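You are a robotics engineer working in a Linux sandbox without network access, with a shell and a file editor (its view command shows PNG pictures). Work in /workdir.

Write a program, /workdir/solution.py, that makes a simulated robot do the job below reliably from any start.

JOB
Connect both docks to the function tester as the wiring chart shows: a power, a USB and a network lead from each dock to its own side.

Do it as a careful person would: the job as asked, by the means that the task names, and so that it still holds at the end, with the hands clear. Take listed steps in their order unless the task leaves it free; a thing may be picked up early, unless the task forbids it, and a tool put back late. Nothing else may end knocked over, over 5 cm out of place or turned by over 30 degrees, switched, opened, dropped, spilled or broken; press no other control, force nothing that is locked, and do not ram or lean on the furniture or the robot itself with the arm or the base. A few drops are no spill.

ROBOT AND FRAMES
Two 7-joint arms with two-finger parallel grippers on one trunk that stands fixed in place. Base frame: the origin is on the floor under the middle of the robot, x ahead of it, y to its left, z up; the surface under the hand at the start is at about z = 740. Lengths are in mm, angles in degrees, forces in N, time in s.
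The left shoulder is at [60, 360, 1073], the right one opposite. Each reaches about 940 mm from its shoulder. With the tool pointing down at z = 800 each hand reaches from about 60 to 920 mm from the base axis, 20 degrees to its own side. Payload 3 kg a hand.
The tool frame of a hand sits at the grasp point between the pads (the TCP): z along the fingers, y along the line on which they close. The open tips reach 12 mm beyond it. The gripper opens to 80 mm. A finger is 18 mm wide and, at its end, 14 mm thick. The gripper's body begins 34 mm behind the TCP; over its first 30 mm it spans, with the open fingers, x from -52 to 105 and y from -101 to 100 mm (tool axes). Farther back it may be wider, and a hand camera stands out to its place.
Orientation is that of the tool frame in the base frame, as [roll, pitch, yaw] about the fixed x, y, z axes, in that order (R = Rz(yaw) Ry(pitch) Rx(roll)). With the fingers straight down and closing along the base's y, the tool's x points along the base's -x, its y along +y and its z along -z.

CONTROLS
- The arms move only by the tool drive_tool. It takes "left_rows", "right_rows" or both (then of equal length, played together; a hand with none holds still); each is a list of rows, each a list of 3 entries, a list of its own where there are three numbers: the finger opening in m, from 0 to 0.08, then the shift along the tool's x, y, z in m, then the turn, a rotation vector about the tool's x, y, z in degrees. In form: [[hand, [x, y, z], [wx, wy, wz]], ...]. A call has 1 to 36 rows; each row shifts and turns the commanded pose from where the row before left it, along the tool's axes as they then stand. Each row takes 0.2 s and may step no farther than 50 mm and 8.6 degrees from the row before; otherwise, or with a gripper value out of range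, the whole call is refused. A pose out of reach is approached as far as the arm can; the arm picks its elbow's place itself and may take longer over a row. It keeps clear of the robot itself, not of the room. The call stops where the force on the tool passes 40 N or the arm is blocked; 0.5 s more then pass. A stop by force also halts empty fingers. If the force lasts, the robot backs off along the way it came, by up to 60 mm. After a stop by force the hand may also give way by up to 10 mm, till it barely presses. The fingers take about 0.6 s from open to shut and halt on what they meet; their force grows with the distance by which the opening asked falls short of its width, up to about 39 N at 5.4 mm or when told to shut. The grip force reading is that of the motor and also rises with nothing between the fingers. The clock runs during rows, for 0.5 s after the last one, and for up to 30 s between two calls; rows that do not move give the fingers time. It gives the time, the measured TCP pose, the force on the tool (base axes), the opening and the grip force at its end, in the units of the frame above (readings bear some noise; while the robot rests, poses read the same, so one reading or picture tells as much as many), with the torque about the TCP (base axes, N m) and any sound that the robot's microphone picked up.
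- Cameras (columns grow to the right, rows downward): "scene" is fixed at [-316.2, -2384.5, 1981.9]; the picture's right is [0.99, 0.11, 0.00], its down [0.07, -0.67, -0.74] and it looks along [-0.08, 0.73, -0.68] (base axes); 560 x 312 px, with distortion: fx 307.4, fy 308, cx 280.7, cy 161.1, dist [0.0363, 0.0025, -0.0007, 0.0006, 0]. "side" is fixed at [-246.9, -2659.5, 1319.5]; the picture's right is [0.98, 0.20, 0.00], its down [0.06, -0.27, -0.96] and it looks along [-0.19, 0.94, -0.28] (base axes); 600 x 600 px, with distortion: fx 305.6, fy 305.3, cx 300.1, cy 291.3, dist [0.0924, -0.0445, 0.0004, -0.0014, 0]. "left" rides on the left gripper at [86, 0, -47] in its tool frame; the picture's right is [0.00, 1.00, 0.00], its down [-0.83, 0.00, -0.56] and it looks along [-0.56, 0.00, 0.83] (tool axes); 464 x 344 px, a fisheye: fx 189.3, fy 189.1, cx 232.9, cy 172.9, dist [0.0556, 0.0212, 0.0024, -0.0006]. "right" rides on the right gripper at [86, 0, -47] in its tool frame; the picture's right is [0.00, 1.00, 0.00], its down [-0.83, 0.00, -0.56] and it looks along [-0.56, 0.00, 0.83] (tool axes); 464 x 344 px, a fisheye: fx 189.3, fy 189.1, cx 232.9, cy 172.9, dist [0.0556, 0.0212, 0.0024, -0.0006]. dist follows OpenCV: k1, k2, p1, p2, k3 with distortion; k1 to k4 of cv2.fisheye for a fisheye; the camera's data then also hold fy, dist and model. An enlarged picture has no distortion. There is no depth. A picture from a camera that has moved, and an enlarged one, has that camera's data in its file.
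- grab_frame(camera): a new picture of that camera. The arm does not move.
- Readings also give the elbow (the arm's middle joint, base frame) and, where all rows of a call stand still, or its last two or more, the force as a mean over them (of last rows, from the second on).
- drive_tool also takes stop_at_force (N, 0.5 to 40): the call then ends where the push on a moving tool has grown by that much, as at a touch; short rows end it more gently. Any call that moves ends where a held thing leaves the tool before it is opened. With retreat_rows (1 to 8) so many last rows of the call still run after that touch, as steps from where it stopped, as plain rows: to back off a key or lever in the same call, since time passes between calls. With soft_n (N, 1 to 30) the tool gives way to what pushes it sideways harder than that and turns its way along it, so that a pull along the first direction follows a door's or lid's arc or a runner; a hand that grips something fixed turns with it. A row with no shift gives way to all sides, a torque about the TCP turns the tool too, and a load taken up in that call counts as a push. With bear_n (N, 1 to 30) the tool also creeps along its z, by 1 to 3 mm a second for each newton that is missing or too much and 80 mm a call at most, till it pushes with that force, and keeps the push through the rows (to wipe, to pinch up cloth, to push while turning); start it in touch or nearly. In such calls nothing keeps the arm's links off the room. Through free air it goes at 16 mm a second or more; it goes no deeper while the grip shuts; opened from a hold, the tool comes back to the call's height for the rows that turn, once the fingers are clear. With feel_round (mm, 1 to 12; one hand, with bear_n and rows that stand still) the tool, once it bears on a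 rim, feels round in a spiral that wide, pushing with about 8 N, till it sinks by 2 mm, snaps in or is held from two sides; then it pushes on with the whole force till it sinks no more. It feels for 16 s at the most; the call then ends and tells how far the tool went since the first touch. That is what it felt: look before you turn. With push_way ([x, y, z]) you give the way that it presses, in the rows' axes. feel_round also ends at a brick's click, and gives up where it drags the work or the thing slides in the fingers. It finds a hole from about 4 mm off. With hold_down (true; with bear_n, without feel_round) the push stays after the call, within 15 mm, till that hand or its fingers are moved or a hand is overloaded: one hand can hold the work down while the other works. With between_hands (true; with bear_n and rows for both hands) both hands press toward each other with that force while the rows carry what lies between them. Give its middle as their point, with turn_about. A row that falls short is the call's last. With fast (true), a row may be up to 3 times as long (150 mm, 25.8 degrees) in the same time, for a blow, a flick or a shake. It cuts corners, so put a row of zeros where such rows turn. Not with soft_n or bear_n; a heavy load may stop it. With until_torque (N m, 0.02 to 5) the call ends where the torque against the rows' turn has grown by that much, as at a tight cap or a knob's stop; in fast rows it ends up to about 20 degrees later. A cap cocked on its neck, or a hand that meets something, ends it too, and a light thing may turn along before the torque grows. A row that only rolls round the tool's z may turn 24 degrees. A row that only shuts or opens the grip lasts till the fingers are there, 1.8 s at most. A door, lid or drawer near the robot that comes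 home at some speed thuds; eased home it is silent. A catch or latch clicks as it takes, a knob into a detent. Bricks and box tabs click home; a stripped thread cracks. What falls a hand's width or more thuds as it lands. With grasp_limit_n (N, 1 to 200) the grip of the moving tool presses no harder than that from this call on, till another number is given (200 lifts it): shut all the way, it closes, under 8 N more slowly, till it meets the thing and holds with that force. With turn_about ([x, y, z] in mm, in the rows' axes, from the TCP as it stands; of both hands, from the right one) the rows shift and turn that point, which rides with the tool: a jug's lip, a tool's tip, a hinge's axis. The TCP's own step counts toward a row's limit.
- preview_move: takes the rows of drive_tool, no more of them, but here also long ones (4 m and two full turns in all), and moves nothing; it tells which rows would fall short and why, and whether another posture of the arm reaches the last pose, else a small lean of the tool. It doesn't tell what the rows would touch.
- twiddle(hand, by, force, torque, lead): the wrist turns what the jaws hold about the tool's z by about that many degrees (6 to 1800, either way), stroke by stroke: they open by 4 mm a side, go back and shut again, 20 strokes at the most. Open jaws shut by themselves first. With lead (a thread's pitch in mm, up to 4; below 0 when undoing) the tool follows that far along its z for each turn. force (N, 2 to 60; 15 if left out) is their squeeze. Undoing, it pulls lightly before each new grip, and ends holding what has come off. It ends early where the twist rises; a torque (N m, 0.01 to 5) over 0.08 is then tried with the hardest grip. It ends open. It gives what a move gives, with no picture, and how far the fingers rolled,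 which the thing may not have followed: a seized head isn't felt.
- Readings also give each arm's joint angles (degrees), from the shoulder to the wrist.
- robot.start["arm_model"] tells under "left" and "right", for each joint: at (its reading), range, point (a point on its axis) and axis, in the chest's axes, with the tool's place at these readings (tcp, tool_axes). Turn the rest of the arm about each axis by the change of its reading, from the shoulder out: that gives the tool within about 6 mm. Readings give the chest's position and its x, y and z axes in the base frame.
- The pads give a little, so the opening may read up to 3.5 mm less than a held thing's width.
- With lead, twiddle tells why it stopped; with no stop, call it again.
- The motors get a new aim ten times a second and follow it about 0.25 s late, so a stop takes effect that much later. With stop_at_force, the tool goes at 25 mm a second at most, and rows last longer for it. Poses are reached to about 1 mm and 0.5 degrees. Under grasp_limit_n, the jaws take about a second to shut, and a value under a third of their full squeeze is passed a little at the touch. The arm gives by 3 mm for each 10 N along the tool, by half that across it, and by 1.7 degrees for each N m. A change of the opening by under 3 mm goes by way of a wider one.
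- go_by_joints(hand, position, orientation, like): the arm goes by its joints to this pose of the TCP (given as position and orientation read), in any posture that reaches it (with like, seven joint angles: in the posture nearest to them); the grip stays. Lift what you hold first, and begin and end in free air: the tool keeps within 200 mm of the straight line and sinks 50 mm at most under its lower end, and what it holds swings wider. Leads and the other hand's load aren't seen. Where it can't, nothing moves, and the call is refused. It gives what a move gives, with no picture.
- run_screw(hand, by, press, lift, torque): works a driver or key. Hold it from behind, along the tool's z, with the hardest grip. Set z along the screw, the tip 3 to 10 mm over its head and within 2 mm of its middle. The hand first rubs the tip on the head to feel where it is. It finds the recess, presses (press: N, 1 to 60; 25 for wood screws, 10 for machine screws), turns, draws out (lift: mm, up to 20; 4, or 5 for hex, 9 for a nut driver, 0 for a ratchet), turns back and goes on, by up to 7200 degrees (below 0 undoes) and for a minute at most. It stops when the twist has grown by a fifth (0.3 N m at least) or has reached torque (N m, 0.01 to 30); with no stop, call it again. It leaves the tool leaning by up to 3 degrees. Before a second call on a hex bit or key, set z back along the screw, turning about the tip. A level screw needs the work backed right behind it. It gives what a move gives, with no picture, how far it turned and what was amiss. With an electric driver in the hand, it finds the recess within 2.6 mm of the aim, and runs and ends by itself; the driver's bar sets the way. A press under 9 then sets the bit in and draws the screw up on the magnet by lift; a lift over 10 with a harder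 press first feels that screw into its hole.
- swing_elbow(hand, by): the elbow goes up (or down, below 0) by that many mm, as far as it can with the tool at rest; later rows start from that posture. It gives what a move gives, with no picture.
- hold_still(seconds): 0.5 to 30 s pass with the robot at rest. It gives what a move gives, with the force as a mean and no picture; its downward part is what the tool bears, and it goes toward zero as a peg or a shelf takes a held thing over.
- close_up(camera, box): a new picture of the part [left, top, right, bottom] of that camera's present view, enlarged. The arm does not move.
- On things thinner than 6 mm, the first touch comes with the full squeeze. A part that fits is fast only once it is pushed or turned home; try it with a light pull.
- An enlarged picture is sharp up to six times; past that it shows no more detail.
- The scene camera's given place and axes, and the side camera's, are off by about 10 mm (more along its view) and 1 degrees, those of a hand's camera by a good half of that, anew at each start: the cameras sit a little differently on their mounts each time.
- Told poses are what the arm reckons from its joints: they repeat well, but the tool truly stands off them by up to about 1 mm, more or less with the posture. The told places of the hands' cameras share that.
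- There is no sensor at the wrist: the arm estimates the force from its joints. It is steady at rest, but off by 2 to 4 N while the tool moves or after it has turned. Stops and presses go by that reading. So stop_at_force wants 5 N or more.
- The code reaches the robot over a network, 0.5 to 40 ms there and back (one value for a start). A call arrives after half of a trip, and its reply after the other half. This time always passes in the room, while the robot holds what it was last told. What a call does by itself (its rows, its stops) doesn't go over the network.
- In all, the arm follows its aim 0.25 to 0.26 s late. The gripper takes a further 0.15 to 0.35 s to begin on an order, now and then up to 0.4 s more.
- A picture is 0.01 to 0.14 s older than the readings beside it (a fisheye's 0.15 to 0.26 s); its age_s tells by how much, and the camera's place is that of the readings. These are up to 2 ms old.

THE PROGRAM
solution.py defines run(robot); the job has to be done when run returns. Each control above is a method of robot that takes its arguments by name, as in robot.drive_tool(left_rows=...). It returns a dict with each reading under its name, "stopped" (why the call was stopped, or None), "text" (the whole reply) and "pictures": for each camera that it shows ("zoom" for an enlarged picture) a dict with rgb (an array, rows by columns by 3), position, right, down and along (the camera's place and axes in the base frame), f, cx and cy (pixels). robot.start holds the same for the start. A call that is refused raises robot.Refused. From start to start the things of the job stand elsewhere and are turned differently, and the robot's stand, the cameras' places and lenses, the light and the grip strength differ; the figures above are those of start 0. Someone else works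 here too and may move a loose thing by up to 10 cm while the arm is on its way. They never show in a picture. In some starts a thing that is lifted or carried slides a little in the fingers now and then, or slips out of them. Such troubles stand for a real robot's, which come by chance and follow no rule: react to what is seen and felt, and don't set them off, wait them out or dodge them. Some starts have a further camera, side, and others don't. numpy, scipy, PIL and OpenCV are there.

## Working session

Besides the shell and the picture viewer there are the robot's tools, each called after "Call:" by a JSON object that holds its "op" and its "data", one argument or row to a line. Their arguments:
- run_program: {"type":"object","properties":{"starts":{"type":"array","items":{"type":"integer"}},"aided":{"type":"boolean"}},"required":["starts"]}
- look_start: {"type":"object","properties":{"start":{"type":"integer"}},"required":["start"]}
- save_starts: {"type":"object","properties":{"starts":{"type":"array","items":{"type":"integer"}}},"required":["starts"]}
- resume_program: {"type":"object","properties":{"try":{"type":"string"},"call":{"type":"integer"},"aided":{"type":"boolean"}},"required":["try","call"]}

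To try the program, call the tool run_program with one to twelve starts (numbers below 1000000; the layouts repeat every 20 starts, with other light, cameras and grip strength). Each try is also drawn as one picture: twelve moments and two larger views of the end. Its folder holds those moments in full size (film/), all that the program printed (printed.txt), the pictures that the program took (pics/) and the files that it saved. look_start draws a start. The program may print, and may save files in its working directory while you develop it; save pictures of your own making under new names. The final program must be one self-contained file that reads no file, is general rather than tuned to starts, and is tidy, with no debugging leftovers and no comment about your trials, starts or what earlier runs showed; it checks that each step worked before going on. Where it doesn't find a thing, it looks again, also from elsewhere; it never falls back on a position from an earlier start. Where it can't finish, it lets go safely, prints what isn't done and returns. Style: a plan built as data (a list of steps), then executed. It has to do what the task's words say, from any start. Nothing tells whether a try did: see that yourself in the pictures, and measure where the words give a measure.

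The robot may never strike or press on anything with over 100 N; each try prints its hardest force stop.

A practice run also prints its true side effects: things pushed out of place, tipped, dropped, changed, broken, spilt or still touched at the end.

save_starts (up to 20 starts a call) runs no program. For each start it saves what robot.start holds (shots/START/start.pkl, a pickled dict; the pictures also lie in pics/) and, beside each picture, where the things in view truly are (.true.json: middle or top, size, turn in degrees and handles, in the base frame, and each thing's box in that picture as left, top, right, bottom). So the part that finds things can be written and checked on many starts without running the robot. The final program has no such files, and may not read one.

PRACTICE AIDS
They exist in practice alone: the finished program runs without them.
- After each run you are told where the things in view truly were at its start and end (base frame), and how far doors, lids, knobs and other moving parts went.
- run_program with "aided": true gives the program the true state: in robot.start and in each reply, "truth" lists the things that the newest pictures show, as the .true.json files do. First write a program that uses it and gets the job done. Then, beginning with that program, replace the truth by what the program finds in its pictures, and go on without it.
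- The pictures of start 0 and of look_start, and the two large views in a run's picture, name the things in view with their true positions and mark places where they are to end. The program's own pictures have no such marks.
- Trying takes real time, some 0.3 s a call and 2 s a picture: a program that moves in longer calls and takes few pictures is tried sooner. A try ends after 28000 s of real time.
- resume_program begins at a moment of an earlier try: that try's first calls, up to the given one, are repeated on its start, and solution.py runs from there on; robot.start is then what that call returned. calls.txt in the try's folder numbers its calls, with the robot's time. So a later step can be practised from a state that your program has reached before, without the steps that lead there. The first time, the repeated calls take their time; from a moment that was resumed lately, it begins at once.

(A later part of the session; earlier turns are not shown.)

```bash
cd /workdir && sed -n 280,572p src/p4.py
```

```text
        if chart is None or not any(plug.score for plug in lead.plugs):
            raise Trouble("no loose plug of the %s was found" % lead)
        return chart

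    def look_for(self, lead):
        """Looks round for a lead with its own arm, or with the other one where it lies far on the other side."""
        y = self.panel.local(lead.front())[1] + 100 * lead.side
        return self.look_round(self.take("left" if y > 0 else "right"), lead)

    def examine(self, arm, lead, index):
        """Takes a close look at a plug from above; returns a chart of what lies round it."""
        plug = lead.plugs[index]
        middle = plug.middle - 30 * heading(plug.yaw)
        poses = [aimed(plug.middle, 225, arm.panel.yaw + arm.side * yaw, elevation, tilt) for yaw, elevation, tilt
                 in ((0, 82, -15), (0, 72, -5), (0, 88, -25), (0, 65, 5), (35, 65, 5), (60, 62, 12))]
        view = self.look_from(arm, poses, middle + corners((-80, 80), 160, 0))
        if view is None:
            raise Trouble("the plug lies out of reach")
        chart = Chart(arm.panel, view, middle, 110)
        alike = [other for other in self.loose_plugs(chart) if other.kind is plug.kind]
        same = min((other for other in alike if apart(plug, other) < 20),
                   key=lambda other: apart(plug, other) - 30 * other.score, default=None)
        if same is None:
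            raise Trouble("the plug is no longer where it was")
        fitted = fit_plug(chart, same, [other for other in alike if other is not same and other.score > 0.95])
        lead.plugs[index] = fitted
        return chart

    # ------------------------------------------------------------ picking up and laying down

    def hindrances(self, chart, plug, links):
        """Maps of what a finger lands on at what cost, and of the cables other than a plug's own links."""
        cables = chart.cables * ~chart.covered_by(plug, 2.0)
        under = 6 * cables + 60 * chart.covered_by(plug, 0.0)
        for other in self.loose_plugs(chart):
            if other.score > 1 and apart(plug, other) > 8:
                under += 60 * chart.covered_by(other, 1.0)
        reach = np.where(chart.tints[plug.kind.name] < chart.cables, 3.5, 6.0)
        for link in links:
            cables[np.linalg.norm((chart.points - link.point)[..., :2], axis=-1) < reach] *= link.shown < HIDDEN
        for y, kind in self.seated().items():  # near its socket a cable hangs in the air; a finger would unplug it
            hanging = chart.tints[kind.name] * cables * (np.hypot(chart.x + 30, chart.y - y) < 55)
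            under += 200 * cv2.dilate(np.float32(hanging > 0.6), np.ones((5, 5)))
        return under, cables

    def best_grasp(self, arm, lead, chart, plug, for_plugging):
        """The reachable grasp with the least in the way of the fingers, or None."""
        course, width = plug.course[:22], plug.kind.body[1]
        under, foreign = self.hindrances(chart, plug, plug.course[:24])
        holds = [(abs(back - HOLD_BACK) / 2, plug.middle - back * heading(plug.yaw), plug.yaw, width)
                 for back in (HOLD_BACK, HOLD_BACK + 3)]
        swings, tilts = (0, 8, 16, 24), (TILT,)
        if not for_plugging:
            misses = sum(1.5 for old in lead.failed if old.thickness != CABLE)
            holds = [(misses + extra, holds[0][1], plug.yaw + 180 * extra, width) for extra in (0, 1)]
            on_top = all(link.shown > HIDDEN for link in course)
            for number, (point, yaw, _) in list(enumerate(course))[2::2]:
                in_arc = any(arc.covers(self.panel, Plug(plug.kind, point, yaw, 0)) > 0 for arc in self.connected())
                holds += [(2 + number / 8 + in_arc, point, yaw, CABLE)] * (on_top or not in_arc)
            swings, tilts = (0, 12, 24, 36, 48, 60), (0, 20, -12, -24)
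        grasps = []
        for (cost, spot, yaw, thickness), swing, slack in product(holds, np.union1d(swings, np.negative(swings)), (12, 8, 4.5)):
            opening = slack + (thickness + 18 * np.sin(np.radians(abs(swing)))) / np.cos(np.radians(swing))
            gap, weight = (1, 80) if thickness == CABLE else (thickness / 2 + 2, 60 if self.seated() else 20)
            flat = np.linalg.norm(spot - plug.middle) > 40  # fingers that land on another cable miss this one
            cost += (abs(swing) / 16 + (12 - slack) / 15
                     + chart.beside(under, spot, yaw + swing, opening / 2, opening / 2 + 16) * (1 + 2 * flat)
                     + chart.beside(foreign, spot, yaw + swing, gap, opening / 2) * weight)
            for tilt in tilts if opening < 75 else ():
                pose = self.down_at(spot, tool_axes(yaw + swing, tilt))
                grasps.append(Grasp(cost + abs(tilt - tilts[0]) / 20 + lead.misses(pose, opening), pose, opening, thickness))
        for grasp in sorted(grasps, key=lambda grasp: grasp.cost):
            above = shifted(grasp.pose, 55 * UP)
            if grasp.cost > (4 if for_plugging else 7 + lead.handled / 2):
                break
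            if (self.room(arm, grasp.pose, grasp.opening) > 2.5
                    and self.is_clear(arm, [grasp.pose, above], grasp.opening, 2.5)
                    and self.is_clear(arm, [above, shifted(above, 80 * UP)], grasp.opening, 5)
                    and arm.reaches(grasp.pose, above)):
                return grasp
        return None

    def seize(self, arm, lead, grasp):
        lead.failed.append(grasp)
        arm.grip(grasp.opening)
        self.fly(arm, shifted(grasp.pose, 55 * UP))
        self.lower(arm, grasp.pose.position, grasp.thickness)
        arm.grip(0.0)
        note("  grasp: cost %.1f open %.0f yaw %.0f z %.1f width %.1f" % (grasp.cost, grasp.opening, tool_yaw(grasp.pose.rotation), arm.pose.position[2] - grasp.pose.position[2], arm.width))
        if not arm.holds(grasp.thickness):
            raise Trouble("the fingers shut to %.1f mm instead of %.0f mm" % (arm.width, grasp.thickness))

    def pick_up(self, arm, lead, index, grasp):
        self.seize(arm, lead, grasp)
        plug = lead.plugs[index]
        swing = wrapped(2 * (tool_yaw(grasp.pose.rotation) - plug.yaw)) / 2  # the shutting jaws have turned it
        middle = grasp.pose.position + turn("z", swing) @ (plug.middle - grasp.pose.position)
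        lead.plugs[index] = plug._replace(middle=middle, yaw=plug.yaw + swing)

    def carry(self, arm, goal):
        """Lifts what the hand holds and takes it to a pose, by a way that keeps the hand off the devices."""
        start = arm.aim
        for rise, retreat in ((55, 0), (85, 0), (55, 40), (85, 60), (130, 0), (130, 80)):
            lifted = shifted(start, max(self.down_at(*start).position[2] + rise - start.position[2], 0) * UP)
            turned = Pose(lifted.position - retreat * arm.panel.inward, goal.rotation)
            over = shifted(goal, (lifted.position[2] - goal.position[2]) * UP)
            way = [lifted] + [turned] * (retreat > 0) + [over] * (rise > 100) + [goal]
            if self.is_clear(arm, way, arm.width, 9) and arm.reaches(*way):
                break
        else:
            raise Trouble("there is no clear way to carry the plug")
        if arm.slide(lifted.position, step=5, stop_at_force=10) and arm.is_loaded():
            raise Trouble("the lead is caught")
        if arm.is_loaded():
            arm.travel(*way[1:])
        if not arm.is_loaded():
            raise Trouble("the lead slipped from the fingers")

    def is_handy(self, arm, middle):
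        """Tells whether a plug that lies there and points at the panel can be picked up for plugging in."""
        poses = (self.down_at(middle - 10 * arm.panel.inward, tool_axes(arm.panel.yaw + swing, TILT)) for swing in (0, 8))
        return any(self.room(arm, pose, 30) > 4 and arm.reaches(pose) for pose in poses)

    def places_near(self, arm, lead, index, wish):
        """Yields open places where a plug can be picked up for plugging in, those nearest to a wished place first."""
        plug = lead.plugs[index]
        askew = wrapped(plug.yaw - self.panel.yaw)
        x, y = (grid.ravel() for grid in np.meshgrid(wish[0] + np.arange(-120, 121, 8), wish[1] + np.arange(-96, 97, 8)))
        grid = Plug(plug.kind, self.panel.point(x, y, plug.middle[2] - self.panel.origin[2]),
                    plug.yaw - np.clip(askew, -80, 80), plug.score)
        costs = np.hypot(x - wish[0], y - wish[1]) / 20
        costs += sum(np.maximum(0, arc.covers(self.panel, grid) + 10) / 5 for arc in self.connected())
        costs += sum(crowding(grid, one) / 20 for other in self.leads for one in other.plugs if one is not plug)
        anchor = outline(plug)[:MIDDLE - 6][-1]  # a cable that is pushed toward it kinks
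        costs += np.maximum(0, np.linalg.norm(plug.middle - anchor) - np.linalg.norm(grid.middle - anchor, axis=1) - 15) / 20
        allowed = (x > -215) & (x < -45)
        if len(lead.plugs) == 2:
            own, mate = self.panel.local(np.array([plug.middle, lead.plugs[1 - index].middle]))[:, 1]
            allowed &= (y - mate) * np.sign(own - mate) > 25
        for socket in set(lead.sockets) - set(lead.empty):
            allowed &= (np.hypot(x + 30, y - socket) < 250) & ((y - socket) * np.sign(lead.empty[0] - socket) > -20)
        for middle in grid.middle[allowed][np.argsort(costs[allowed])]:
            if self.is_handy(arm, middle):
                yield grid._replace(middle=middle)

    def lay_down(self, arm, lead, index, grasp, wish):
        """Lays a held plug down as near to a wished place as the hand can get."""
        plug = lead.plugs[index]
        for place in self.places_near(arm, lead, index, wish):
            spin = turn("z", place.yaw - plug.yaw)
            goal = Pose(place.middle + spin @ (grasp.pose.position - plug.middle), spin @ grasp.pose.rotation)
            above = shifted(goal, 55 * UP)
            if self.room(arm, goal, 30) > 4 and arm.panel.local(goal.position)[0] > -270 and arm.reaches(goal, above):
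                note("  lay down at", brief(arm.panel, [place]))
                self.carry(arm, above)
                lead.plugs[index] = place
                return self.let_go(arm)
        raise Trouble("there is no open place for the plug")

    def move_plug(self, arm, lead, choices):
        """Moves a plug over the mat, by its body or else by its cable; choices are (index, chart, wished place)."""
        grasps = [(self.best_grasp(arm, lead, chart, lead.plugs[index], False), index, wish) for index, chart, wish in choices]
        grasp, index, wish = min(grasps, key=lambda choice: choice[0].cost if choice[0] else np.inf)
        if grasp is None:
            raise Trouble("the %s cannot be gripped safely" % lead)
        x, y, _ = arm.panel.local(lead.plugs[index].middle)
        note("  move", lead, brief(arm.panel, [lead.plugs[index]]), "by", grasp.thickness, "at", np.linalg.norm((grasp.pose.position - lead.plugs[index].middle)[:2]).round())
        self.pick_up(arm, lead, index, grasp)
        if grasp.thickness == CABLE and x > -60 and abs(y) < 280:  # out from under the sockets
            arm.slide(arm.aim.position - 25 * arm.panel.inward + 8 * UP, step=5, stop_at_force=8)
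        self.lay_down(arm, lead, index, grasp, wish)
        lead.failed.clear()

    # ------------------------------------------------------------ sorting the leads out

    def berth_near(self, lead, x, y, arcs):
        """The nearest lane, further ahead and further out, where plugs are handy and not under the given leads' arcs."""
        def plugs(lane):
            return [lead.unseen_plug(self.panel, lane.y + half, lane.x + error) for half in (-38, 38) for error in (-8, 8)]

        for ahead in range(x, -44, 5):
            lane = Lane(ahead, lead.side * y)
            while any(arc.covers(self.panel, plug) > 0 for arc in arcs for plug in plugs(lane)):
                lane = Lane(ahead, lane.y + 5 * lead.side)
            if all(self.is_handy(self.arms[lead.hand], plug.middle) for plug in plugs(lane)[::2]):
                break
        return lane

    def allot_berths(self):
        """Gives each side's leads three lanes side by side, and orders the leads for connecting.

        The middle one is connected first; no lead's arc then covers the plugs of another.
        """
        order = []
        for hand in ("right", "left"):
            inner, between, outer = sorted((lead for lead in self.leads if lead.hand == hand),
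                                           key=lambda lead: lead.side * self.panel.local(lead.front())[1])
            for lead, x, y, arcs in ((between, -100, 154, []), (outer, -100, 254, [between]), (inner, -155, 54, [])):
                lead.berth = self.berth_near(lead, x, y, arcs)
                order.append(lead)
                note("berth", lead, lead.berth)
        self.leads = order

    def is_laid_out(self, lead):
        """Tells whether a lead lies straight in its berth, and clear of the arcs of those that are connected before it."""
        self.ranked(lead)
        arcs, spread = self.leads[:self.leads.index(lead)], 52 + 8 * min(lead.handled, 2)
        for plug, side in zip(lead.plugs, (-1, 1)):
            outward = side * (self.panel.local(outline(plug)[:24])[:, 1] - lead.berth.y)
            if (outward.min() < 0 or outward.max() > spread or abs(wrapped(plug.yaw - self.panel.yaw)) > 32
                    or any(arc.covers(self.panel, plug) > 3 for arc in arcs)
                    or not self.is_handy(self.arms[lead.hand], plug.middle)):
                return False
        return apart(*lead.plugs) > 30 and not lead.stands_upright()

    def next_lead(self):
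        """Which lead to move now and the lanes for it, best first; None when all are in their berths.

        A lead on top goes first, and waits in a spare lane if others are in its berth.
        """
        astray, moves = [lead for lead in self.leads if lead.handled < 6 and not self.is_laid_out(lead)], []
        for lead in self.leads:
            others = [other for other in self.leads if other is not lead]
            waiting = [other for other in astray if other is not lead]
            in_the_way = any(lead.lies_on(other) or lead.blocks(self.panel, other.berth) for other in waiting)
            if lead.handled >= 6 or not (in_the_way or lead in astray):
                continue
            taken = lead not in astray or any(other.blocks(self.panel, lead.berth) for other in others)
            lanes = sorted([(8 * taken, lead.berth)] + [
                (6 - 4 * in_the_way + abs(lane.y - lead.berth.y) / 500 + 0.01 * abs(lane.x + 50), lane) for lane in SPARE_LANES
                if not any(other.blocks(self.panel, lane) for other in others)
                and all(abs(lane.y - other.berth.y) > 84 for other in waiting)])
            effort = 4 * any(other.lies_on(lead) for other in others) + lead.handled + (lead.hand != self.active.hand) / 3
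            moves.append((effort + lanes[0][0], lead, [lane for _, lane in lanes]))
        return min(moves, key=lambda move: move[0])[1:] if moves else None

    def middle_grips(self, lead, chart):
        """Places near the middle of a cable where it can be gripped alone: cost, link and opening, the best first."""
        grips = []
        for plug in lead.plugs:
            under, foreign = self.hindrances(chart, plug, plug.course[MIDDLE - 12:])
            for number in range(MIDDLE - 6, min(MIDDLE + 1, len(plug.course) - 3)):
                point, yaw, _ = link = plug.course[number]
                askew = abs(np.cos(np.radians(yaw - bearing(lead.front() - point))))
                cost, opening = min((6 * chart.beside(under, point, yaw, opening / 2, opening / 2 + 16) + (18 - opening) / 10
                                     + 80 * chart.beside(foreign, point, yaw, 1, opening / 2), opening) for opening in (18, 13, 9))
                if min(near.shown for near in plug.course[number - 2:number + 3]) > HIDDEN:
                    grips.append((cost + (MIDDLE - number) / 3 + 20 * max(0, askew - 0.75), link, opening))
        limit = min(0.5 + 1.5 * lead.handled, 5)
        return sorted((grip for grip in grips if grip[0] < limit), key=lambda grip: grip[0])[:8]

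    def lifts(self, lead, grips, front):
        """Yields the ways to lift a lead by its middle till it hangs free over its plugs, the best first."""
        found = []
        for (cost, link, opening), arm, tilt, half_turn in product(grips, self.arms.values(), LEANS, (0, 180)):
            grip = self.down_at(link.point, tool_axes(link.yaw + half_turn, tilt))
            ahead = (front - grip.position) * (1, 1, 0)
            way = [shifted(grip, 200 * np.sin(angle) * UP + (1 - np.cos(angle)) * ahead) for angle in np.radians((15, 40, 65))]
            cost += abs(tilt) / 50 + 0.7 * (arm.hand != lead.hand) + lead.misses(grip, opening)
            found.append(Lift(Grasp(cost, grip, opening, CABLE), arm, way + [shifted(grip, ahead + ALOFT * UP)],
                              turn("z", self.panel.yaw - bearing(ahead)) @ grip.rotation))
        for lift in sorted(found, key=lambda lift: lift.grasp.cost):
            if self.is_open(lift.arm, [lift.grasp.pose] + lift.way):
                yield lift

    def is_open(self, arm, way):
        """Tells whether a hand that holds a cable can go a way up from the mat."""
        return arm.reaches(*way) and self.is_clear(arm, way, 18, 8)

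    def way_down(self, lift, lane):
        """The poses that lay a hanging lead down taut in a lane, or None where the arm cannot do that."""
        end = self.down_at(self.panel.point(lane.x - LEG, lane.y), lift.rotation)
        drag = 40 if abs(lane.y) > 320 else np.clip(-55 - lane.x, 10, 40)
        way = [shifted(end, (HANG + drag) * self.panel.inward + ALOFT * UP)]
        way += [shifted(end, HANG * np.cos(angle) * UP + (HANG * (1 - np.sin(angle)) + drag * (1 - angle / 1.5))
                        * self.panel.inward) for angle in np.radians((0, 17, 34, 51, 68, 84))]
        return way if self.is_open(lift.arm, way[::-1]) else None

    def is_usable(self, lead, lane):
        """Tells whether a lane is a lead's berth, or whether the lead could be fetched from there to its berth."""
        y = lane.y + 10 * np.sign(lane.y)
        middle = Link(self.panel.point(lane.x - LEG - 5, y), self.panel.yaw + 90, 1.0)
        lifts = self.lifts(lead, [(0.0, middle, 18)], self.panel.point(lane.x, y))
        return lane == lead.berth or any(self.way_down(lift, lead.berth) for lift in lifts)

    def seek_lane(self, lead, lift, lanes):
        """Takes a hanging lead to the first lane that it finds free, or else to the first one; returns it and the way down."""
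        arm, charts = lift.arm, []
        for lane in lanes:
            way = not any(chart.is_taken(lane, lead.kind) for chart in charts) and self.way_down(lift, lane)
            if way and self.is_usable(lead, lane):
                middle = arm.panel.point(lane.x - 70, lane.y, -SOCKET_HEIGHT)
                arm.travel(way[0])
```

```bash
cd /workdir && cat src/p0.py src/p1.py src/dbg.py
```

```text
"""Wires both docks to the function tester: a power, a USB and a network lead for each side.

Each arm measures the sockets and its own camera, picks the plugs from the mat one by one, pushes each
home till it snaps, and inspects its work. Lengths are in mm, angles in degrees and forces in N.
"""
from collections import namedtuple
from itertools import islice, permutations, product

import cv2
import numpy as np
from scipy.optimize import least_squares, linear_sum_assignment
from scipy.spatial.transform import Rotation

UP = np.array([0.0, 0.0, 1.0])
CAMERA = np.array([86.0, 0.0, -47.0])  # a hand camera's place in the tool frame
BENCH_Z = 740.0       # rough height of the bench, to begin the search with
SOCKET_HEIGHT = 35.6  # of all sockets above the mat
WALL = 530.0          # from the tester's middle to the wall on its left
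CABLE = 4.0           # a cable's thickness
LINK = 5.0            # the step in which a cable is traced
MIDDLE = 32           # the number of the link in a cable's middle
SPAN = 58.0           # between the plugs of a lead that is laid out in a U
LEG = 164.0           # from the bend of that U to its plugs
HANG = 185.0          # a lead that is lifted so high by its middle just touches the mat
ALOFT = 310.0         # at this height it hangs clear of the devices
TILT = 20.0           # a level plug is held with this lean, which keeps the hand off the devices
HOLD_BACK = 4.0       # the TCP holds a plug this far behind the middle of its body
TIP = 14.6            # the fingertips reach this far below the TCP
SURE = 1.05           # a plug's outline that scores higher is no chance likeness
HIDDEN = 0.35         # a cable that shows less of its width lies under another
SIDES = {"left": 1, "right": -1}

# body, nose: length, width, height; hole: half width, half height;
# sockets: distance from the tester's middle to its own socket and to the dock's, as the chart pairs them;
# sag: how far the connected lead reaches out from the panel.
Kind = namedtuple("Kind", "name body nose hole sockets sag")
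KINDS = {kind.name: kind for kind in (
    Kind("power", (28.0, 12.0, 12.0), (9.0, 5.5, 5.5), (3.0, 3.0), (104.0, 184.0), 175.0),
    Kind("USB", (28.0, 17.0, 9.0), (9.0, 12.0, 4.5), (6.3, 2.6), (68.0, 220.0), 160.0),
    Kind("network", (26.0, 15.0, 14.0), (13.0, 11.7, 8.0), (6.2, 4.4), (32.0, 256.0), 135.0))}

Pose = namedtuple("Pose", "position rotation")
Plug = namedtuple("Plug", "kind middle yaw score course", defaults=((),))
Link = namedtuple("Link", "point yaw shown")  # of a cable; yaw points back to the plug, shown is the visible share
Grasp = namedtuple("Grasp", "cost pose opening thickness")
Lift = namedtuple("Lift", "grasp arm way rotation")  # rotation: of the hand when the lead points at the panel
Step = namedtuple("Step", "action hand lead tries")


class Lane(namedtuple("Lane", "x y")):
    """Room for a lead that points at the panel; x and y give the spot between its plugs in the panel's frame."""

    def contains(self, x, y):
        return (abs(y - self.y) < 45) & (x < self.x + 50) & (x > self.x - LEG - 20)


class Trouble(Exception):
    """Something did not work out; it may be tried again."""


# ---------------------------------------------------------------- geometry

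def turn(axis, degrees):
    return cv2.Rodrigues(np.radians(float(degrees)) * np.eye(3)["xyz".index(axis)])[0]


def tool_axes(yaw=0.0, tilt=0.0, roll=0.0):
    """Fingers down and leaning ahead by tilt, with the camera on the robot's side."""
    return turn("z", yaw) @ turn("x", roll) @ turn("y", -tilt) @ np.diag([-1.0, 1.0, -1.0])


def tool_yaw(rotation):
    return np.degrees(np.arctan2(-rotation[0, 1], rotation[1, 1]))


def heading(yaw):
    return np.array([np.cos(np.radians(yaw)), np.sin(np.radians(yaw)), 0.0])


def bearing(vector):
    return np.degrees(np.arctan2(vector[1], vector[0]))


def wrapped(degrees):
    return (degrees + 180.0) % 360.0 - 180.0


def shifted(pose, shift):
    return Pose(pose.position + shift, pose.rotation)


def corners(along, width, height):
    return np.array(list(product(along, (-width / 2, width / 2), (-height / 2, height / 2))))


def camera_axes(picture):
    return np.stack([picture[name] for name in ("right", "down", "along")], 1)


def waypoints(start, end, longest, widest):
    """Evenly spaced poses on the straight way between two poses, the first one left out."""
    shift = end.position - start.position
    spin = Rotation.from_matrix(start.rotation.T @ end.rotation).as_rotvec()
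    count = int(max(np.linalg.norm(shift) / longest, np.degrees(np.linalg.norm(spin)) / widest)) + 1
    return [Pose(start.position + shift * k / count, start.rotation @ cv2.Rodrigues(spin * k / count)[0])
            for k in range(1, count + 1)]


def aimed(target, distance, yaw, elevation, tilt, roll=0.0):
    """The pose from which the hand's camera sees the target from a given distance and direction."""
    rotation = tool_axes(yaw, tilt, roll)
    sight = np.cos(np.radians(elevation)) * heading(yaw) - np.sin(np.radians(elevation)) * UP
    return Pose(target - distance * sight - rotation @ CAMERA, rotation)


class Panel:
    """The common front of tester and docks, at the sockets' height; x runs into the devices, y to the left."""

    def __init__(self, x, y, z, yaw):
        self.yaw = yaw
        self.origin = np.array([x, y, z])
        self.axes = turn("z", yaw)
        self.inward = self.axes[:, 0]
        self.mat_z = z - SOCKET_HEIGHT

    def point(self, x, y, z=0.0):
        return self.origin + np.stack(np.broadcast_arrays(x, y, z), -1) @ self.axes.T

    def local(self, points):
        return (points - self.origin) @ self.axes


# Boxes in the panel's frame (x range, y range, height above the mat): tester, wall, tray, docks and terminals.
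FIXTURES = [((0, 110), (-129, 129), 84), ((-900, 400), (WALL, 900), 900), ((-255, 400), (-900, -432), 36)] + [
    (x, sorted((side * inner, side * outer)), top) for side in (1, -1)
    for x, inner, outer, top in (((0, 219), 160, 280, 60), ((12, 219), 170, 270, 100), ((25, 219), 165, 275, 116))]

# Points on the gripper's body and its camera, in the tool frame.
HAND = [(side * x, y, z) for side in (1, -1) for x, z in ((17, -34), (25, -46), (31, -64), (31, -95))
        for y in range(-100, 101, 10)] + [
    (x, side * y, z) for side in (1, 0, -1)
    for x, y, z in ((-52, 16, -47), (-52, 16, -65), (-52, 16, -82), (95, 10, -50), (109, 10, -70), (76, 10, -63))]


def on_mat(x, y):
    return (x > -280) & (y > -418) & (y < WALL - 5) & ((x < -2) | (abs(y) > 283))


def clearance(panel, boxes, pose, opening):
    """The gap between the hand at a pose and the nearest of the boxes."""
    fingers = [(x, side * (opening / 2 + y), z) for x in (-9, 9) for side in (1, -1)
               for y, z in ((0, 10), (7, 10), (14, 10), (0, 0), (15, 0), (0, -12), (19, -12), (26, -34))]
    points = panel.local(pose.position + np.array(HAND + fingers) @ pose.rotation.T) + SOCKET_HEIGHT * UP
    low = np.array([(x[0], y[0], -50) for x, y, _ in boxes])[:, None]
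    high = np.array([(x[1], y[1], top) for x, y, top in boxes])[:, None]
    beyond = np.maximum(low - points, points - high)
    return (np.linalg.norm(np.maximum(beyond, 0), axis=-1) + np.minimum(beyond.max(-1), 0)).min()


# ---------------------------------------------------------------- arms

class Chain:
    """An arm's kinematics, for choosing a posture that is clear of the joints' limits and of the wall."""

    def __init__(self, start, hand, side):
        model = start["arm_model"][hand]
        self.side = side
        self.home = np.array(model["at"])
        self.low, self.high = np.array(model["range"]).T
        self.points = np.array(model["point"]) + start["chest position"]
        self.axes = np.array(model["axis"]) / np.linalg.norm(model["axis"], axis=1)[:, None]
        self.tcp = np.array(model["tcp"]) + start["chest position"]
        self.tool = np.array(model["tool_axes"]).T
        self.elbow_room = 400.0

    def forward(self, angles):
        turns = Rotation.from_rotvec(self.axes * (angles - self.home)[:, None], degrees=True).as_matrix()
        rotation, shift, joints = np.eye(3), np.zeros(3), []
        for point, step in zip(self.points, turns):
            joints.append(rotation @ point + shift)
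            shift = shift + rotation @ (point - step @ point)
            rotation = rotation @ step
        outward = self.side * np.array(joints)[2:5, 1] + (0, 0, 25) - self.elbow_room
        return rotation @ self.tcp + shift, rotation @ self.tool, outward

    def posture(self, pose):
        """Joint angles with the elbow turned inward and the wrist flat, or None where there are none."""
        def misfit(angles):
            tcp, axes, outward = self.forward(angles)
            room = np.minimum(angles - self.low, self.high - angles)
            return np.concatenate([tcp - pose.position, 300 * cv2.Rodrigues(axes @ pose.rotation.T)[0].ravel(),
                                   np.logaddexp(0, outward / 20 + 1), np.logaddexp(0, 3 - room / 3),
                                   [0.015 * angles[4], 0.006 * angles[2]]])

        swivel = -self.side * bearing(pose.position - self.points[0])
        angles = np.array([swivel + 15, 25, -15, 135, 0, 15, swivel + self.side * tool_yaw(pose.rotation)])
        for attempt in range(40):
            errors = misfit(angles)
            slopes = np.stack([misfit(angles + nudge) - errors for nudge in 0.01 * np.eye(7)], 1) / 0.01
            step = -np.linalg.solve(slopes.T @ slopes + 1e-4 * 1.25 ** attempt * np.eye(7), slopes.T @ errors)
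            angles = angles + step / max(1.0, abs(step).max() / 15)
            if abs(step).max() < 0.3:
                break
        reached = np.linalg.norm(misfit(angles)[:6]) < 1.5 and self.forward(angles)[2].max() < 0
        inside = (angles > self.low + 3).all() and (angles < self.high - 3).all()
        plain = angles[1] > -70 and abs(angles[2]) < 85 and abs(angles[4]) < (80 if angles[3] < 163 else 35)
        return angles if reached and inside and plain else None


class Arm:
    """One arm with its gripper and its hand camera."""

    def __init__(self, robot, hand):
        self.robot, self.hand = robot, hand
        self.side = SIDES[hand]
        self.chain = Chain(robot.start, hand, self.side)
        self.panel, self.mount = None, np.zeros(6)
        self.opening, self.snaps = 80.0, 0
        self.read(robot.start)
        self.aim = self.pose
        self.lens = (robot.start["pictures"][hand], self.pose)

    def read(self, reply):
        rotation = Rotation.from_euler("xyz", reply[self.hand + "_orientation"], degrees=True).as_matrix()
        self.pose = Pose(np.array(reply[self.hand + "_position"], float), rotation)
        self.force = np.array(reply[self.hand + "_contact_force"], float)
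        self.width = reply[self.hand + "_width"]
        self.angles = np.array(reply[self.hand + "_joint angles"], float)
        self.snaps += "snap" in str(reply.get("heard"))
        note_reply(self, reply)
        return reply["stopped"]

    def call(self, control, **arguments):
        """Runs a control that moves the arm; tells whether it was stopped."""
        try:
            stopped = self.read(getattr(self.robot, control)(**arguments))
        except self.robot.Refused as refusal:
            self.aim = self.pose
            raise Trouble("a move was refused: %s" % refusal)
        if stopped or np.linalg.norm(self.pose.position - self.aim.position) > 10:
            self.aim = self.pose
        return bool(stopped)

    def reaches(self, *poses):
        return all(self.chain.posture(pose) is not None for pose in poses)

    def travel(self, *poses):
        """Goes through free air along straight lines, in short hops that each have a chosen posture."""
        if not self.reaches(poses[-1]):
            raise Trouble("the %s arm cannot reach there" % self.hand)
        legs = zip((self.aim,) + poses, poses)
        for hop in [hop for start, end in legs for hop in waypoints(start, end, 130.0, 30.0)]:
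            for lean in (0, 8, 16, 26):
                goal = Pose(hop.position, hop.rotation @ turn("y", lean))
                posture = self.chain.posture(goal)
                if posture is not None:
                    self.hop(goal, posture)
                    break

    def hop(self, goal, posture):
        count = int(abs(posture - self.angles).max() / 35) + 1
        start, before = self.aim, self.angles
        spin = cv2.Rodrigues(start.rotation.T @ goal.rotation)[0]
        for share in np.arange(1, count + 1) / count:
            self.aim = pose = Pose(start.position + share * (goal.position - start.position),
                                   start.rotation @ cv2.Rodrigues(share * spin)[0])
            orientation = Rotation.from_matrix(pose.rotation).as_euler("xyz", degrees=True)
            stopped = self.call("go_by_joints", hand=self.hand, position=pose.position.tolist(),
                                orientation=orientation.tolist(), like=(before + share * (posture - before)).tolist())
            if stopped or np.linalg.norm(self.pose.position - pose.position) > 10:
                raise Trouble("the %s arm was stopped on its way" % self.hand)

    def slide(self, position, rotation=None, step=20.0, rest=0, **options):
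        """Moves the tool along a short straight line and rests for some rows; tells whether it was stopped."""
        goal = Pose(position, self.aim.rotation if rotation is None else rotation)
        step = max(step, np.linalg.norm(position - self.aim.position) / 33)
        return self.drive(waypoints(self.aim, goal, step, 3.0) + [goal] * rest, **options)

    def drive(self, poses, **options):
        rows = [[self.opening / 1000, (start.rotation.T @ (end.position - start.position) / 1000).round(7).tolist(),
                 Rotation.from_matrix(start.rotation.T @ end.rotation).as_rotvec(degrees=True).round(4).tolist()]
                for start, end in zip([self.aim] + poses, poses)]
        self.aim = poses[-1]
        return self.call("drive_tool", **{self.hand + "_rows": rows}, **options)

    def bear(self, way, force, **options):
        """Creeps along a direction of the base frame till the tool pushes with that force."""
        self.drive([self.aim] * 8, bear_n=force, push_way=(self.pose.rotation.T @ way).tolist(), **options)
        self.aim = self.pose

    def grip(self, opening):
        self.opening = opening
        self.drive([self.aim] * 2)

    def is_loaded(self):
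        return self.opening == 0 and self.width > 0.8

    def holds(self, thickness):
        """Tells whether the fingers are shut on something that thick; a network plug on its side is 1 mm thinner."""
        give = {KINDS["network"].body[1]: 1.45, CABLE: 3.2}.get(thickness, 2.4)
        return self.opening == 0 and -give < self.width - thickness < 1.0

    def settle(self):
        self.call("hold_still", seconds=0.5)

    def look(self):
        return View(self.robot.grab_frame(camera=self.hand)["pictures"][self.hand], self.mount)

    def pose_in(self, view):
        """Where the hand was when it took a picture."""
        picture, pose = self.lens
        moved = camera_axes(view.picture) @ camera_axes(picture).T
        return Pose(view.picture["position"] - moved @ (picture["position"] - pose.position), moved @ pose.rotation)

    def look_at(self, points):
        """An enlarged picture that shows the given points."""
        picture, pose = self.lens
        moved = self.pose.rotation @ pose.rotation.T
        camera = dict(picture, position=self.pose.position + moved @ (picture["position"] - pose.position))
        camera.update({name: moved @ picture[name] for name in ("right", "down", "along")})
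        pixels = View(camera, self.mount).project(points)
        size = np.array(picture["rgb"].shape[1::-1])
        low = np.clip(pixels.min(0), (60, 20), size - (80, 40))
        high = np.clip(pixels.max(0), low + 12, size - (60, 20))
        box = [int(value) for value in (*low, *(high + 1))]
        return View(self.robot.close_up(camera=self.hand, box=box)["pictures"]["zoom"], self.mount)



import builtins
np.set_printoptions(precision=2, suppress=True, linewidth=200)
LOG = open('log.txt', 'w'); CALLS = [0]
def note(*a): builtins.print(*a, file=LOG, flush=True)
def print(*a): builtins.print(CALLS[0], *a); note('!!', CALLS[0], *a)
def note_job(job):
    robot = job.arms['left'].robot
    def wrap(name):
        f = getattr(robot, name)
        def g(**k):
            CALLS[0] += 1
            if CALLS[0] > 2300: raise SystemExit('too long')
            r = f(**k)
            if name == 'close_up': note('    pic', CALLS[0])
            return r
        setattr(robot, name, g)
    for name in ('drive_tool', 'go_by_joints', 'hold_still', 'close_up', 'grab_frame'): wrap(name)
def note_reply(arm, r):
    ex = [l[:130] for l in r['text'].split('\n') if not l.startswith(('left_','right_','clock','chest','left joints','right joints','stopped','heard: snap','the left tool went','the right tool went','stops so far'))]
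    st = r['stopped'] or ''
    if ex or (st and 'as much as was asked' not in st and 'it sank' not in st): note('   *', CALLS[0], arm.hand[0], arm.pose.position, 'F', arm.force, 'w', arm.width, st[:75], ex or '')
def brief(panel, plugs): return ' '.join('(%.0f,%.0f %.0f° %.2f)' % (*panel.local(p.middle)[:2], wrapped(p.yaw), p.score) for p in plugs)
```

```bash
cd /workdir && cat src/p2.py src/p3.py
```

```text
# ---------------------------------------------------------------- pictures

class View:
    """A picture with its camera; mount is the measured shift and turn of the camera on its bracket."""

    def __init__(self, picture, mount):
        self.picture = picture
        self.rgb = picture["rgb"].astype(np.float32)
        self.remount(mount)

    def remount(self, mount):
        axes = camera_axes(self.picture)
        self.origin = self.picture["position"] + axes @ mount[:3]
        self.axes = axes @ cv2.Rodrigues(np.radians(mount[3:]))[0]

    def project(self, points):
        seen, lens = (np.asarray(points, float) - self.origin) @ self.axes, self.picture
        if lens.get("model") == "fisheye":
            radius = np.hypot(seen[..., 0], seen[..., 1]) + 1e-9
            angle = np.arctan2(radius, seen[..., 2])
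            bent = angle * (1 + sum(k * angle ** (2 * n + 2) for n, k in enumerate(lens["dist"])))
            scale = np.where(angle < 1.15, bent, 9.0) / radius
        else:
            scale = 1 / np.maximum(seen[..., 2], 1e-3)
        return np.stack([lens["cx"] + lens["f"] * seen[..., 0] * scale,
                         lens["cy"] + lens.get("fy", lens["f"]) * seen[..., 1] * scale], -1)

    def sample(self, points, image=None):
        """The picture's values at a two-dimensional array of points; NaN outside of it."""
        pixels = np.clip(self.project(points), -9, 9999).astype(np.float32)
        return cv2.remap(self.rgb if image is None else image, pixels[..., 0], pixels[..., 1],
                         cv2.INTER_LINEAR, borderValue=(np.nan,) * 3)

    def pixel_size(self, point):
        return np.linalg.norm(point - self.origin) / self.picture["f"]


def locate_panel(view):
    """A rough place of the panel, from the pattern of its red and yellow socket labels."""
    red, green, blue = np.moveaxis(cv2.GaussianBlur(view.rgb, (0, 0), 1.0), -1, 0)
    total = red + green + blue + 30
    labels = {"power": np.clip((red - np.maximum(green, blue)) / total, 0, 0.2),
              "network": np.clip((np.minimum(red, green) - blue) / total, 0, 0.2)}
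    x, y = np.meshgrid(np.arange(450, 880, 3.0), np.arange(-250, 250, 3.0))
    grid = np.stack([x, y, np.full_like(x, BENCH_Z + SOCKET_HEIGHT)], -1)
    best, panel = 1.8, None
    for yaw in range(-12, 13):
        score = sum(np.nan_to_num(view.sample(grid + heading(yaw + 90) * (side * offset + rim), tint))
                    for name, tint in labels.items() for offset in KINDS[name].sockets
                    for side in (1, -1) for rim in (-8, 8))
        if score.max() > best:
            best, panel = score.max(), Panel(*grid.reshape(-1, 3)[score.argmax()], yaw)
    if panel is None:
        raise Trouble("the sockets are not in view")
    return panel


def locate_hole(view, panel, offset, kind, reach):
    """The middle of an empty socket within reach of where the panel puts it, or None."""
    cell = 0.25

    def grid(margin):
        return np.meshgrid(np.arange(-11.5 - margin, 11.51 + margin, cell), np.arange(-10 - margin, 10.01 + margin, cell))

    y, z = grid(0)
    wide, high = kind.hole
    outside = np.hypot(y, z) - wide if wide == high else np.maximum(abs(y) - wide, abs(z) - high)
    pattern = np.clip(0.5 + outside / 0.8, 0, 1).astype(np.float32)
    y, z = grid(reach)
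    patch = view.sample(panel.point(0.0, offset + y, z))[..., 0]
    if np.isnan(patch).mean() > 0.3:
        return None
    score = cv2.matchTemplate(np.nan_to_num(patch, nan=float(np.nanmean(patch))), pattern, cv2.TM_CCOEFF_NORMED)
    row, column = np.unravel_index(score.argmax(), score.shape)
    if score.max() < 0.75 or not (0 < row < len(score) - 1 and 0 < column < len(score) - 1):
        return None

    def peak(index, before, at, after):
        return (index + 0.5 * (before - after) / (before - 2 * at + after)) * cell - reach

    return panel.point(0.0, offset + peak(column, *score[row, column - 1:column + 2]),
                       peak(row, *score[row - 1:row + 2, column]))


def calibrate(views, panel, side):
    """Fits the camera's mount and the panel's place to the sockets of one side, seen from many ways."""
    sockets = [(side * offset, kind) for kind in KINDS.values() for offset in kind.sockets]
    fit = np.concatenate([np.zeros(6), panel.origin, [panel.yaw]])

    def apply(values):
        for view in views:
            view.remount(values[:6])
        return Panel(*values[6:])

    for reach in (30, 8, 4, 2):
        panel = apply(fit)
        holes = [(view, offset, locate_hole(view, panel, offset, kind, reach))
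                 for view in views for offset, kind in sockets]
        seen = [(view, offset, view.project(hole)) for view, offset, hole in holes if hole is not None]
        if len(seen) < 3 * len(sockets):
            raise Trouble("too few sockets were seen")

        def misfit(values):
            trial = apply(values)
            errors = [(view.project(trial.point(0.0, offset)) - pixel) * view.pixel_size(trial.origin)
                      for view, offset, pixel in seen]
            return np.concatenate(errors + [values[:3] / 50, values[3:6] / 5])

        result = least_squares(misfit, fit, loss="soft_l1", f_scale=0.3)
        fit = result.x
    note("calibrated", len(seen), fit, round(np.std(result.fun[:-6]), 2))
    if np.median(abs(result.fun)) > 0.5:
        raise Trouble("the sockets do not fit the panel's layout")
    return fit[:6], Panel(*fit[6:])


# ---------------------------------------------------------------- leads and plugs in pictures

def mat_brightness(rgb):
    pixels = rgb.reshape(-1, 3)
    greens = pixels[pixels[:, 0] < 0.8 * pixels[:, 1], 1]
    if len(greens) < 200:
        raise Trouble("the mat is not in view")
    return np.median(greens)


def tints(rgb, sheen):
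    """How surely each pixel has each lead's colour; rgb and sheen are in units of the mat's brightness."""
    red, green, blue = np.moveaxis(rgb, -1, 0)
    signs = {"power": (red - 1.5 * green + 0.5 * blue - 0.25) / 0.3,
             "network": (green - blue - 0.35) / 0.4,
             "USB": (np.minimum(red, blue) - 0.6 * sheen - 0.95) / 0.4}
    return {name: np.clip(0.5 + np.nan_to_num(sign, nan=-1.0), 0, 1).astype(np.float32)
            for name, sign in signs.items()}


def patch(middle, yaw, along, across):
    """A level grid of points round a middle, turned by yaw."""
    along, across = np.meshgrid(along, across)
    return middle + np.stack([along, across, 0 * along], -1) @ turn("z", yaw).T


class Chart:
    """The mat as one picture shows it, redrawn from straight above with one cell to the mm."""

    def __init__(self, panel, view, middle, reach):
        self.panel, self.view = panel, view
        x, y, _ = panel.local(middle)
        self.x, self.y = np.meshgrid(x + np.arange(-reach, reach), y + np.arange(-reach, reach), indexing="ij")
        self.points = panel.point(self.x, self.y, 7 - SOCKET_HEIGHT)
        rgb = view.sample(self.points)
        eye = panel.local(view.origin)
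        share = 70 / (eye[2] + SOCKET_HEIGHT)  # of the line of sight, where it is as high as the docks
        behind_dock = (self.x > 0) & (abs(self.y + share * (eye[1] - self.y)) < 283) & (self.x + share * (eye[0] - self.x) > 0)
        self.seen = on_mat(self.x, self.y) & ~behind_dock & ~np.isnan(rgb[..., 0])
        self.brightness = mat_brightness(rgb[self.seen])
        rgb = rgb / self.brightness
        self.sheen = cv2.medianBlur(np.where(self.seen, 80 * rgb[..., 0], 45).clip(0, 255).astype(np.uint8), 61) / 80
        self.tints = {name: tint * self.seen for name, tint in tints(rgb, self.sheen).items()}
        self.cables = np.max(list(self.tints.values()), axis=0)

    def at(self, layer, points):
        """A layer's values under a two-dimensional array of points."""
        cells = (self.panel.local(points)[..., :2] - (self.x[0, 0], self.y[0, 0])).astype(np.float32)
        return cv2.remap(np.asarray(layer, np.float32), cells[..., 1], cells[..., 0], cv2.INTER_LINEAR)

    def beside(self, layer, spot, yaw, inner, outer):
        """A layer's mean over two strips as wide as a finger, on either side of a spot."""
        across = np.linspace(inner, outer, 10)
        return self.at(layer, patch(spot, yaw, np.arange(-9, 14), np.r_[across, -across])).mean()

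    def covered_by(self, plug, margin):
        """The cells under a plug's body and nose."""
        along, across, _ = np.moveaxis((self.points - plug.middle) @ turn("z", plug.yaw), -1, 0)
        length, width, _ = np.array(plug.kind.body) / 2 + margin
        return (along > -length) & (along < length + plug.kind.nose[0]) & (abs(across) < width)

    def is_taken(self, lane, kind):
        """Tells whether a lead of another kind lies in a lane."""
        inside = lane.contains(self.x, self.y)
        return sum((tint[inside] > 0.6).sum() for name, tint in self.tints.items() if name != kind.name) > 250

    def plugs(self, kind, seated):
        """The loose plugs of one kind, best first; seated gives points on those in sockets."""
        tint = self.tints[kind.name]
        spots = self.points[cv2.blur(tint, (7, 7)) > 0.75][:30000]
        for point in seated:
            ray = point - self.view.origin
            shadow = point + ray * (self.points[0, 0, 2] - point[2]) / ray[2]
            spots = spots[np.linalg.norm(spots - shadow, axis=1) > 16]
        if not len(spots):
            return []
        spots[:, 2] = self.panel.mat_z + kind.body[2] / 2
        length, width, _ = np.array(kind.body) / 2
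        grid = patch(np.zeros(3), 0, np.arange(-36, 36.1, 1.5), np.arange(-15, 15.1, 1.5))
        along, side = grid[..., 0], abs(grid[..., 1])
        parts = ((1.0, (abs(along) < length - 1) & (side < width - 1)),
                 (0.4, (along < -length) & (side < 1)),
                 (-0.4, (abs(along) < length) & (side > width + 2) & (side < width + 6)),
                 (-0.3, (along < -length - 2) & (along > -length - 12) & (side > 5) & (side < width + 4)),
                 (-0.2, (along > length + 2) & (along < length + 8) & (side < width)),
                 (-0.3, (along > length + kind.nose[0] + 2) & (side < 5)))
        weights = sum(weight * part / part.sum() for weight, part in parts)
        grid, weights, yaws = grid[weights != 0], weights[weights != 0], np.arange(-180.0, 180.0, 6.0)
        scores = np.array([self.at(tint, spots[:, None] + grid @ turn("z", yaw).T) @ weights for yaw in yaws])
        found = []
        while scores.max() > 0.8:
            which, spot = np.unravel_index(scores.argmax(), scores.shape)
            found.append(self.traced(Plug(kind, spots[spot], yaws[which], scores.max())))
            offsets = abs((spots - spots[spot]) @ turn("z", yaws[which]))
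            scores[:, (offsets[:, 0] < 28) & (offsets[:, 1] < 11)] = 0
        return found

    def traced(self, plug):
        """The plug with the course of its cable, which is followed under other cables too."""
        own = self.tints[plug.kind.name]
        guide = np.maximum(own, 0.4 * self.cables)
        point, yaw, course = plug.middle - (plug.kind.body[0] / 2 + 4) * heading(plug.yaw), plug.yaw, []
        bends = np.arange(-24, 25, 3)
        while len(course) < 50:
            ways = np.array([heading(yaw + bend) for bend in bends])
            ahead = self.at(guide, point - ways[:, None] * np.arange(2, 15)[:, None]).mean(1) - (bends / 90) ** 2
            if ahead.max() < 0.25 or (len(course) > 8 and max(link.shown for link in course[-8:]) < 0.5):
                break
            yaw += np.average(bends, weights=ahead > 0.93 * ahead.max())
            point = point - LINK * heading(yaw)
            across = self.at(own, patch(point, yaw, np.arange(-2.5, 2.6, 0.5), np.arange(-3.5, 3.6, 0.5)))
            course.append(Link(point, yaw, across.sum(0).min() * 0.5 / CABLE))
        while course and course[-1].shown < 0.5:
            course.pop()
        return plug._replace(course=course)


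def lies_over(plug, other):
    """Tells whether a plug or its cable passes over another plug or its cable."""
    courses = [[Link(one.middle + ahead * heading(one.yaw), one.yaw, HIDDEN) for ahead in (20, 0)] + list(one.course)
               for one in (plug, other)]
    first, second = (np.array([complex(*link.point[:2]) for link in course]) for course in courses)
    one, two, gap = np.diff(first)[:, None], np.diff(second), second[:-1] - first[:-1, None]
    skew = (one.conj() * two).imag + 1e-9
    shares = (gap.conj() * two).imag / skew, (gap.conj() * one).imag / skew
    for places in np.argwhere(np.all([(share >= 0) & (share < 1) for share in shares], axis=0)):
        mine, theirs = (min(link.shown for link in course[max(place - 2, 0):place + 4])
                        for course, place in zip(courses, places))
        if theirs < mine:
            return True
    return False


def outside(view, points, pixels):
    """How far the pixels lie outside the outline of a convex solid, in mm at the solid."""
    image = view.project(points)
    hull = image[cv2.convexHull(image.astype(np.float32), returnPoints=False)[:, 0]]
    edges = np.roll(hull, -1, axis=0) - hull
    normals = edges[:, ::-1] * (1, -1) / (np.linalg.norm(edges, axis=1, keepdims=True) + 1e-9)
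    return (pixels @ normals.T - (hull * normals).sum(1)).max(-1) * view.pixel_size(points.mean(0))


def fit_plug(chart, plug, alike):
    """Fits the outline of a lying plug to the picture behind a chart; alike are other plugs of its colour."""
    kind, view, rounding = plug.kind, chart.view, 1.5
    length, width, height = kind.body
    body = corners((rounding - length / 2, length / 2 - rounding), width - 2 * rounding, height - 2 * rounding)
    boot = np.vstack([corners([-length / 2], 3.4, 3.4), corners([-length / 2 - 9], 1.6, 1.6)])
    nose = corners((length / 2 + 2, length / 2 + kind.nose[0]), *kind.nose[1:])
    cable = corners((-length / 2 - 10, -length / 2 - 25), 5, 5)
    grid = patch(plug.middle, plug.yaw, np.arange(-28, 28, 0.4), np.arange(-22, 22, 0.4))
    colours = tints(view.sample(grid) / chart.brightness, chart.at(chart.sheen, grid))
    pixels, tint = view.project(grid).reshape(-1, 2), colours.pop(kind.name).ravel()
    hidden = sum(colours.values()).ravel() > 0.3
    for other in alike:
        hidden |= chart.at(chart.covered_by(other, 2.0), grid).ravel() > 0.5

    def distance(values, solid, pixels):
        return outside(view, plug.middle + (*values[:2], 0) + solid @ turn("z", plug.yaw + values[2]).T, pixels)

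    values = np.zeros(4)
    for softness in (2.0, 0.6):
        used = ((abs(distance(values, body, pixels) - rounding) < 1 + 2.5 * softness) & ~hidden
                & (distance(values, nose, pixels) > 0) & (distance(values, cable, pixels) > 0))

        def misfit(values):
            gap = np.minimum(distance(values, body, pixels[used]), distance(values, boot, pixels[used]))
            drawn = 0.5 + 0.5 * np.tanh((rounding + values[3] - gap) / softness)
            return np.concatenate([drawn - tint[used], values * (0.2, 0.2, 0.1, 5)])

        result = least_squares(misfit, values, loss="soft_l1", f_scale=0.5, max_nfev=25)
        values = result.x
    return chart.traced(Plug(kind, plug.middle + (*values[:2], 0), plug.yaw + values[2], np.mean(abs(result.fun) < 0.5)))


def held_frame(pose):
    """The axes that a level plug has in the fingers."""
    return pose.rotation @ tool_axes(0, TILT).T


def measure_held(shots, kind, height):
    """The height of a held plug's tip above the TCP and its pitch, or None where its edges are not seen.

    The shots have different backgrounds, so only the plug's own edges are the same in all of them.
    """
    length, width, thickness = kind.body
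    offsets = np.arange(-7, 7, 0.05)

    def edge(along, across, z):
        y, z = np.meshgrid(across, z + offsets)
        points = np.stack([np.full_like(y, HOLD_BACK + along), y, z], -1)
        profiles = []
        for view, pose in shots:
            rgb = cv2.GaussianBlur(view.sample(pose.position + points @ held_frame(pose).T), (0, 0), 1.5)
            ahead, behind = np.roll(rgb, -2, axis=0), np.roll(rgb, 2, axis=0)
            contrast = (ahead - behind) / (ahead + behind + 40).mean(-1, keepdims=True)
            profiles.append(np.nan_to_num(np.linalg.norm(contrast.mean(1), axis=-1)) * (abs(offsets) < 6.8))
        return np.minimum(np.median(profiles, axis=0), 4 * np.min(profiles, axis=0))

    def peak(profile, least):
        best = np.argmax(profile / (1 + (offsets / 3.5) ** 2))
        return offsets[best] if profile[best] > least else None

    front = edge(length / 2 - 1.3, np.arange(2.5 - width / 2, width / 2 - 2.5, 0.1), height + thickness / 2)
    lift = peak(front, 0.08)
    if lift is None:
        return None
    rear = np.minimum(*(edge(1 - length / 2, side * np.arange(3.2, width / 2 - 1.2, 0.1), height + lift - thickness / 2)
                        for side in (1, -1)))
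    slope = -(peak(rear, 0.05) or 0.0) / (length - 2.3)
    note("  held: lift %.1f (%.2f) pitch %.1f (%.2f)" % (lift, front.max(), np.degrees(slope), rear.max()))
    return height + lift + slope * (1.3 + kind.nose[0]), np.degrees(np.arctan(slope))


def seating_gap(view, panel, kind, offset):
    """How far a plug stands out from its seat, seen from above; None where no plug shows there."""
    length, width, height = kind.body
    cell, start = 0.25, 8.0
    y, x = np.meshgrid(np.arange(-width / 2 - 3, width / 2 + 3, cell), -np.arange(start, length + 16, cell))
    colours = tints(view.sample(panel.point(x, offset + y, height / 2 - 0.5)) / mat_brightness(view.rgb), 0.6)
    on_body = colours.pop(kind.name).sum(1) * cell > (width + 7) / 2
    crossed = sum(colours.values()).sum(1) * cell > 2
    tally = np.cumsum(np.where(on_body, cell, -cell * ~crossed))
    return start + cell * (tally.argmax() + 1) - length if tally.max() > 6 else None
```

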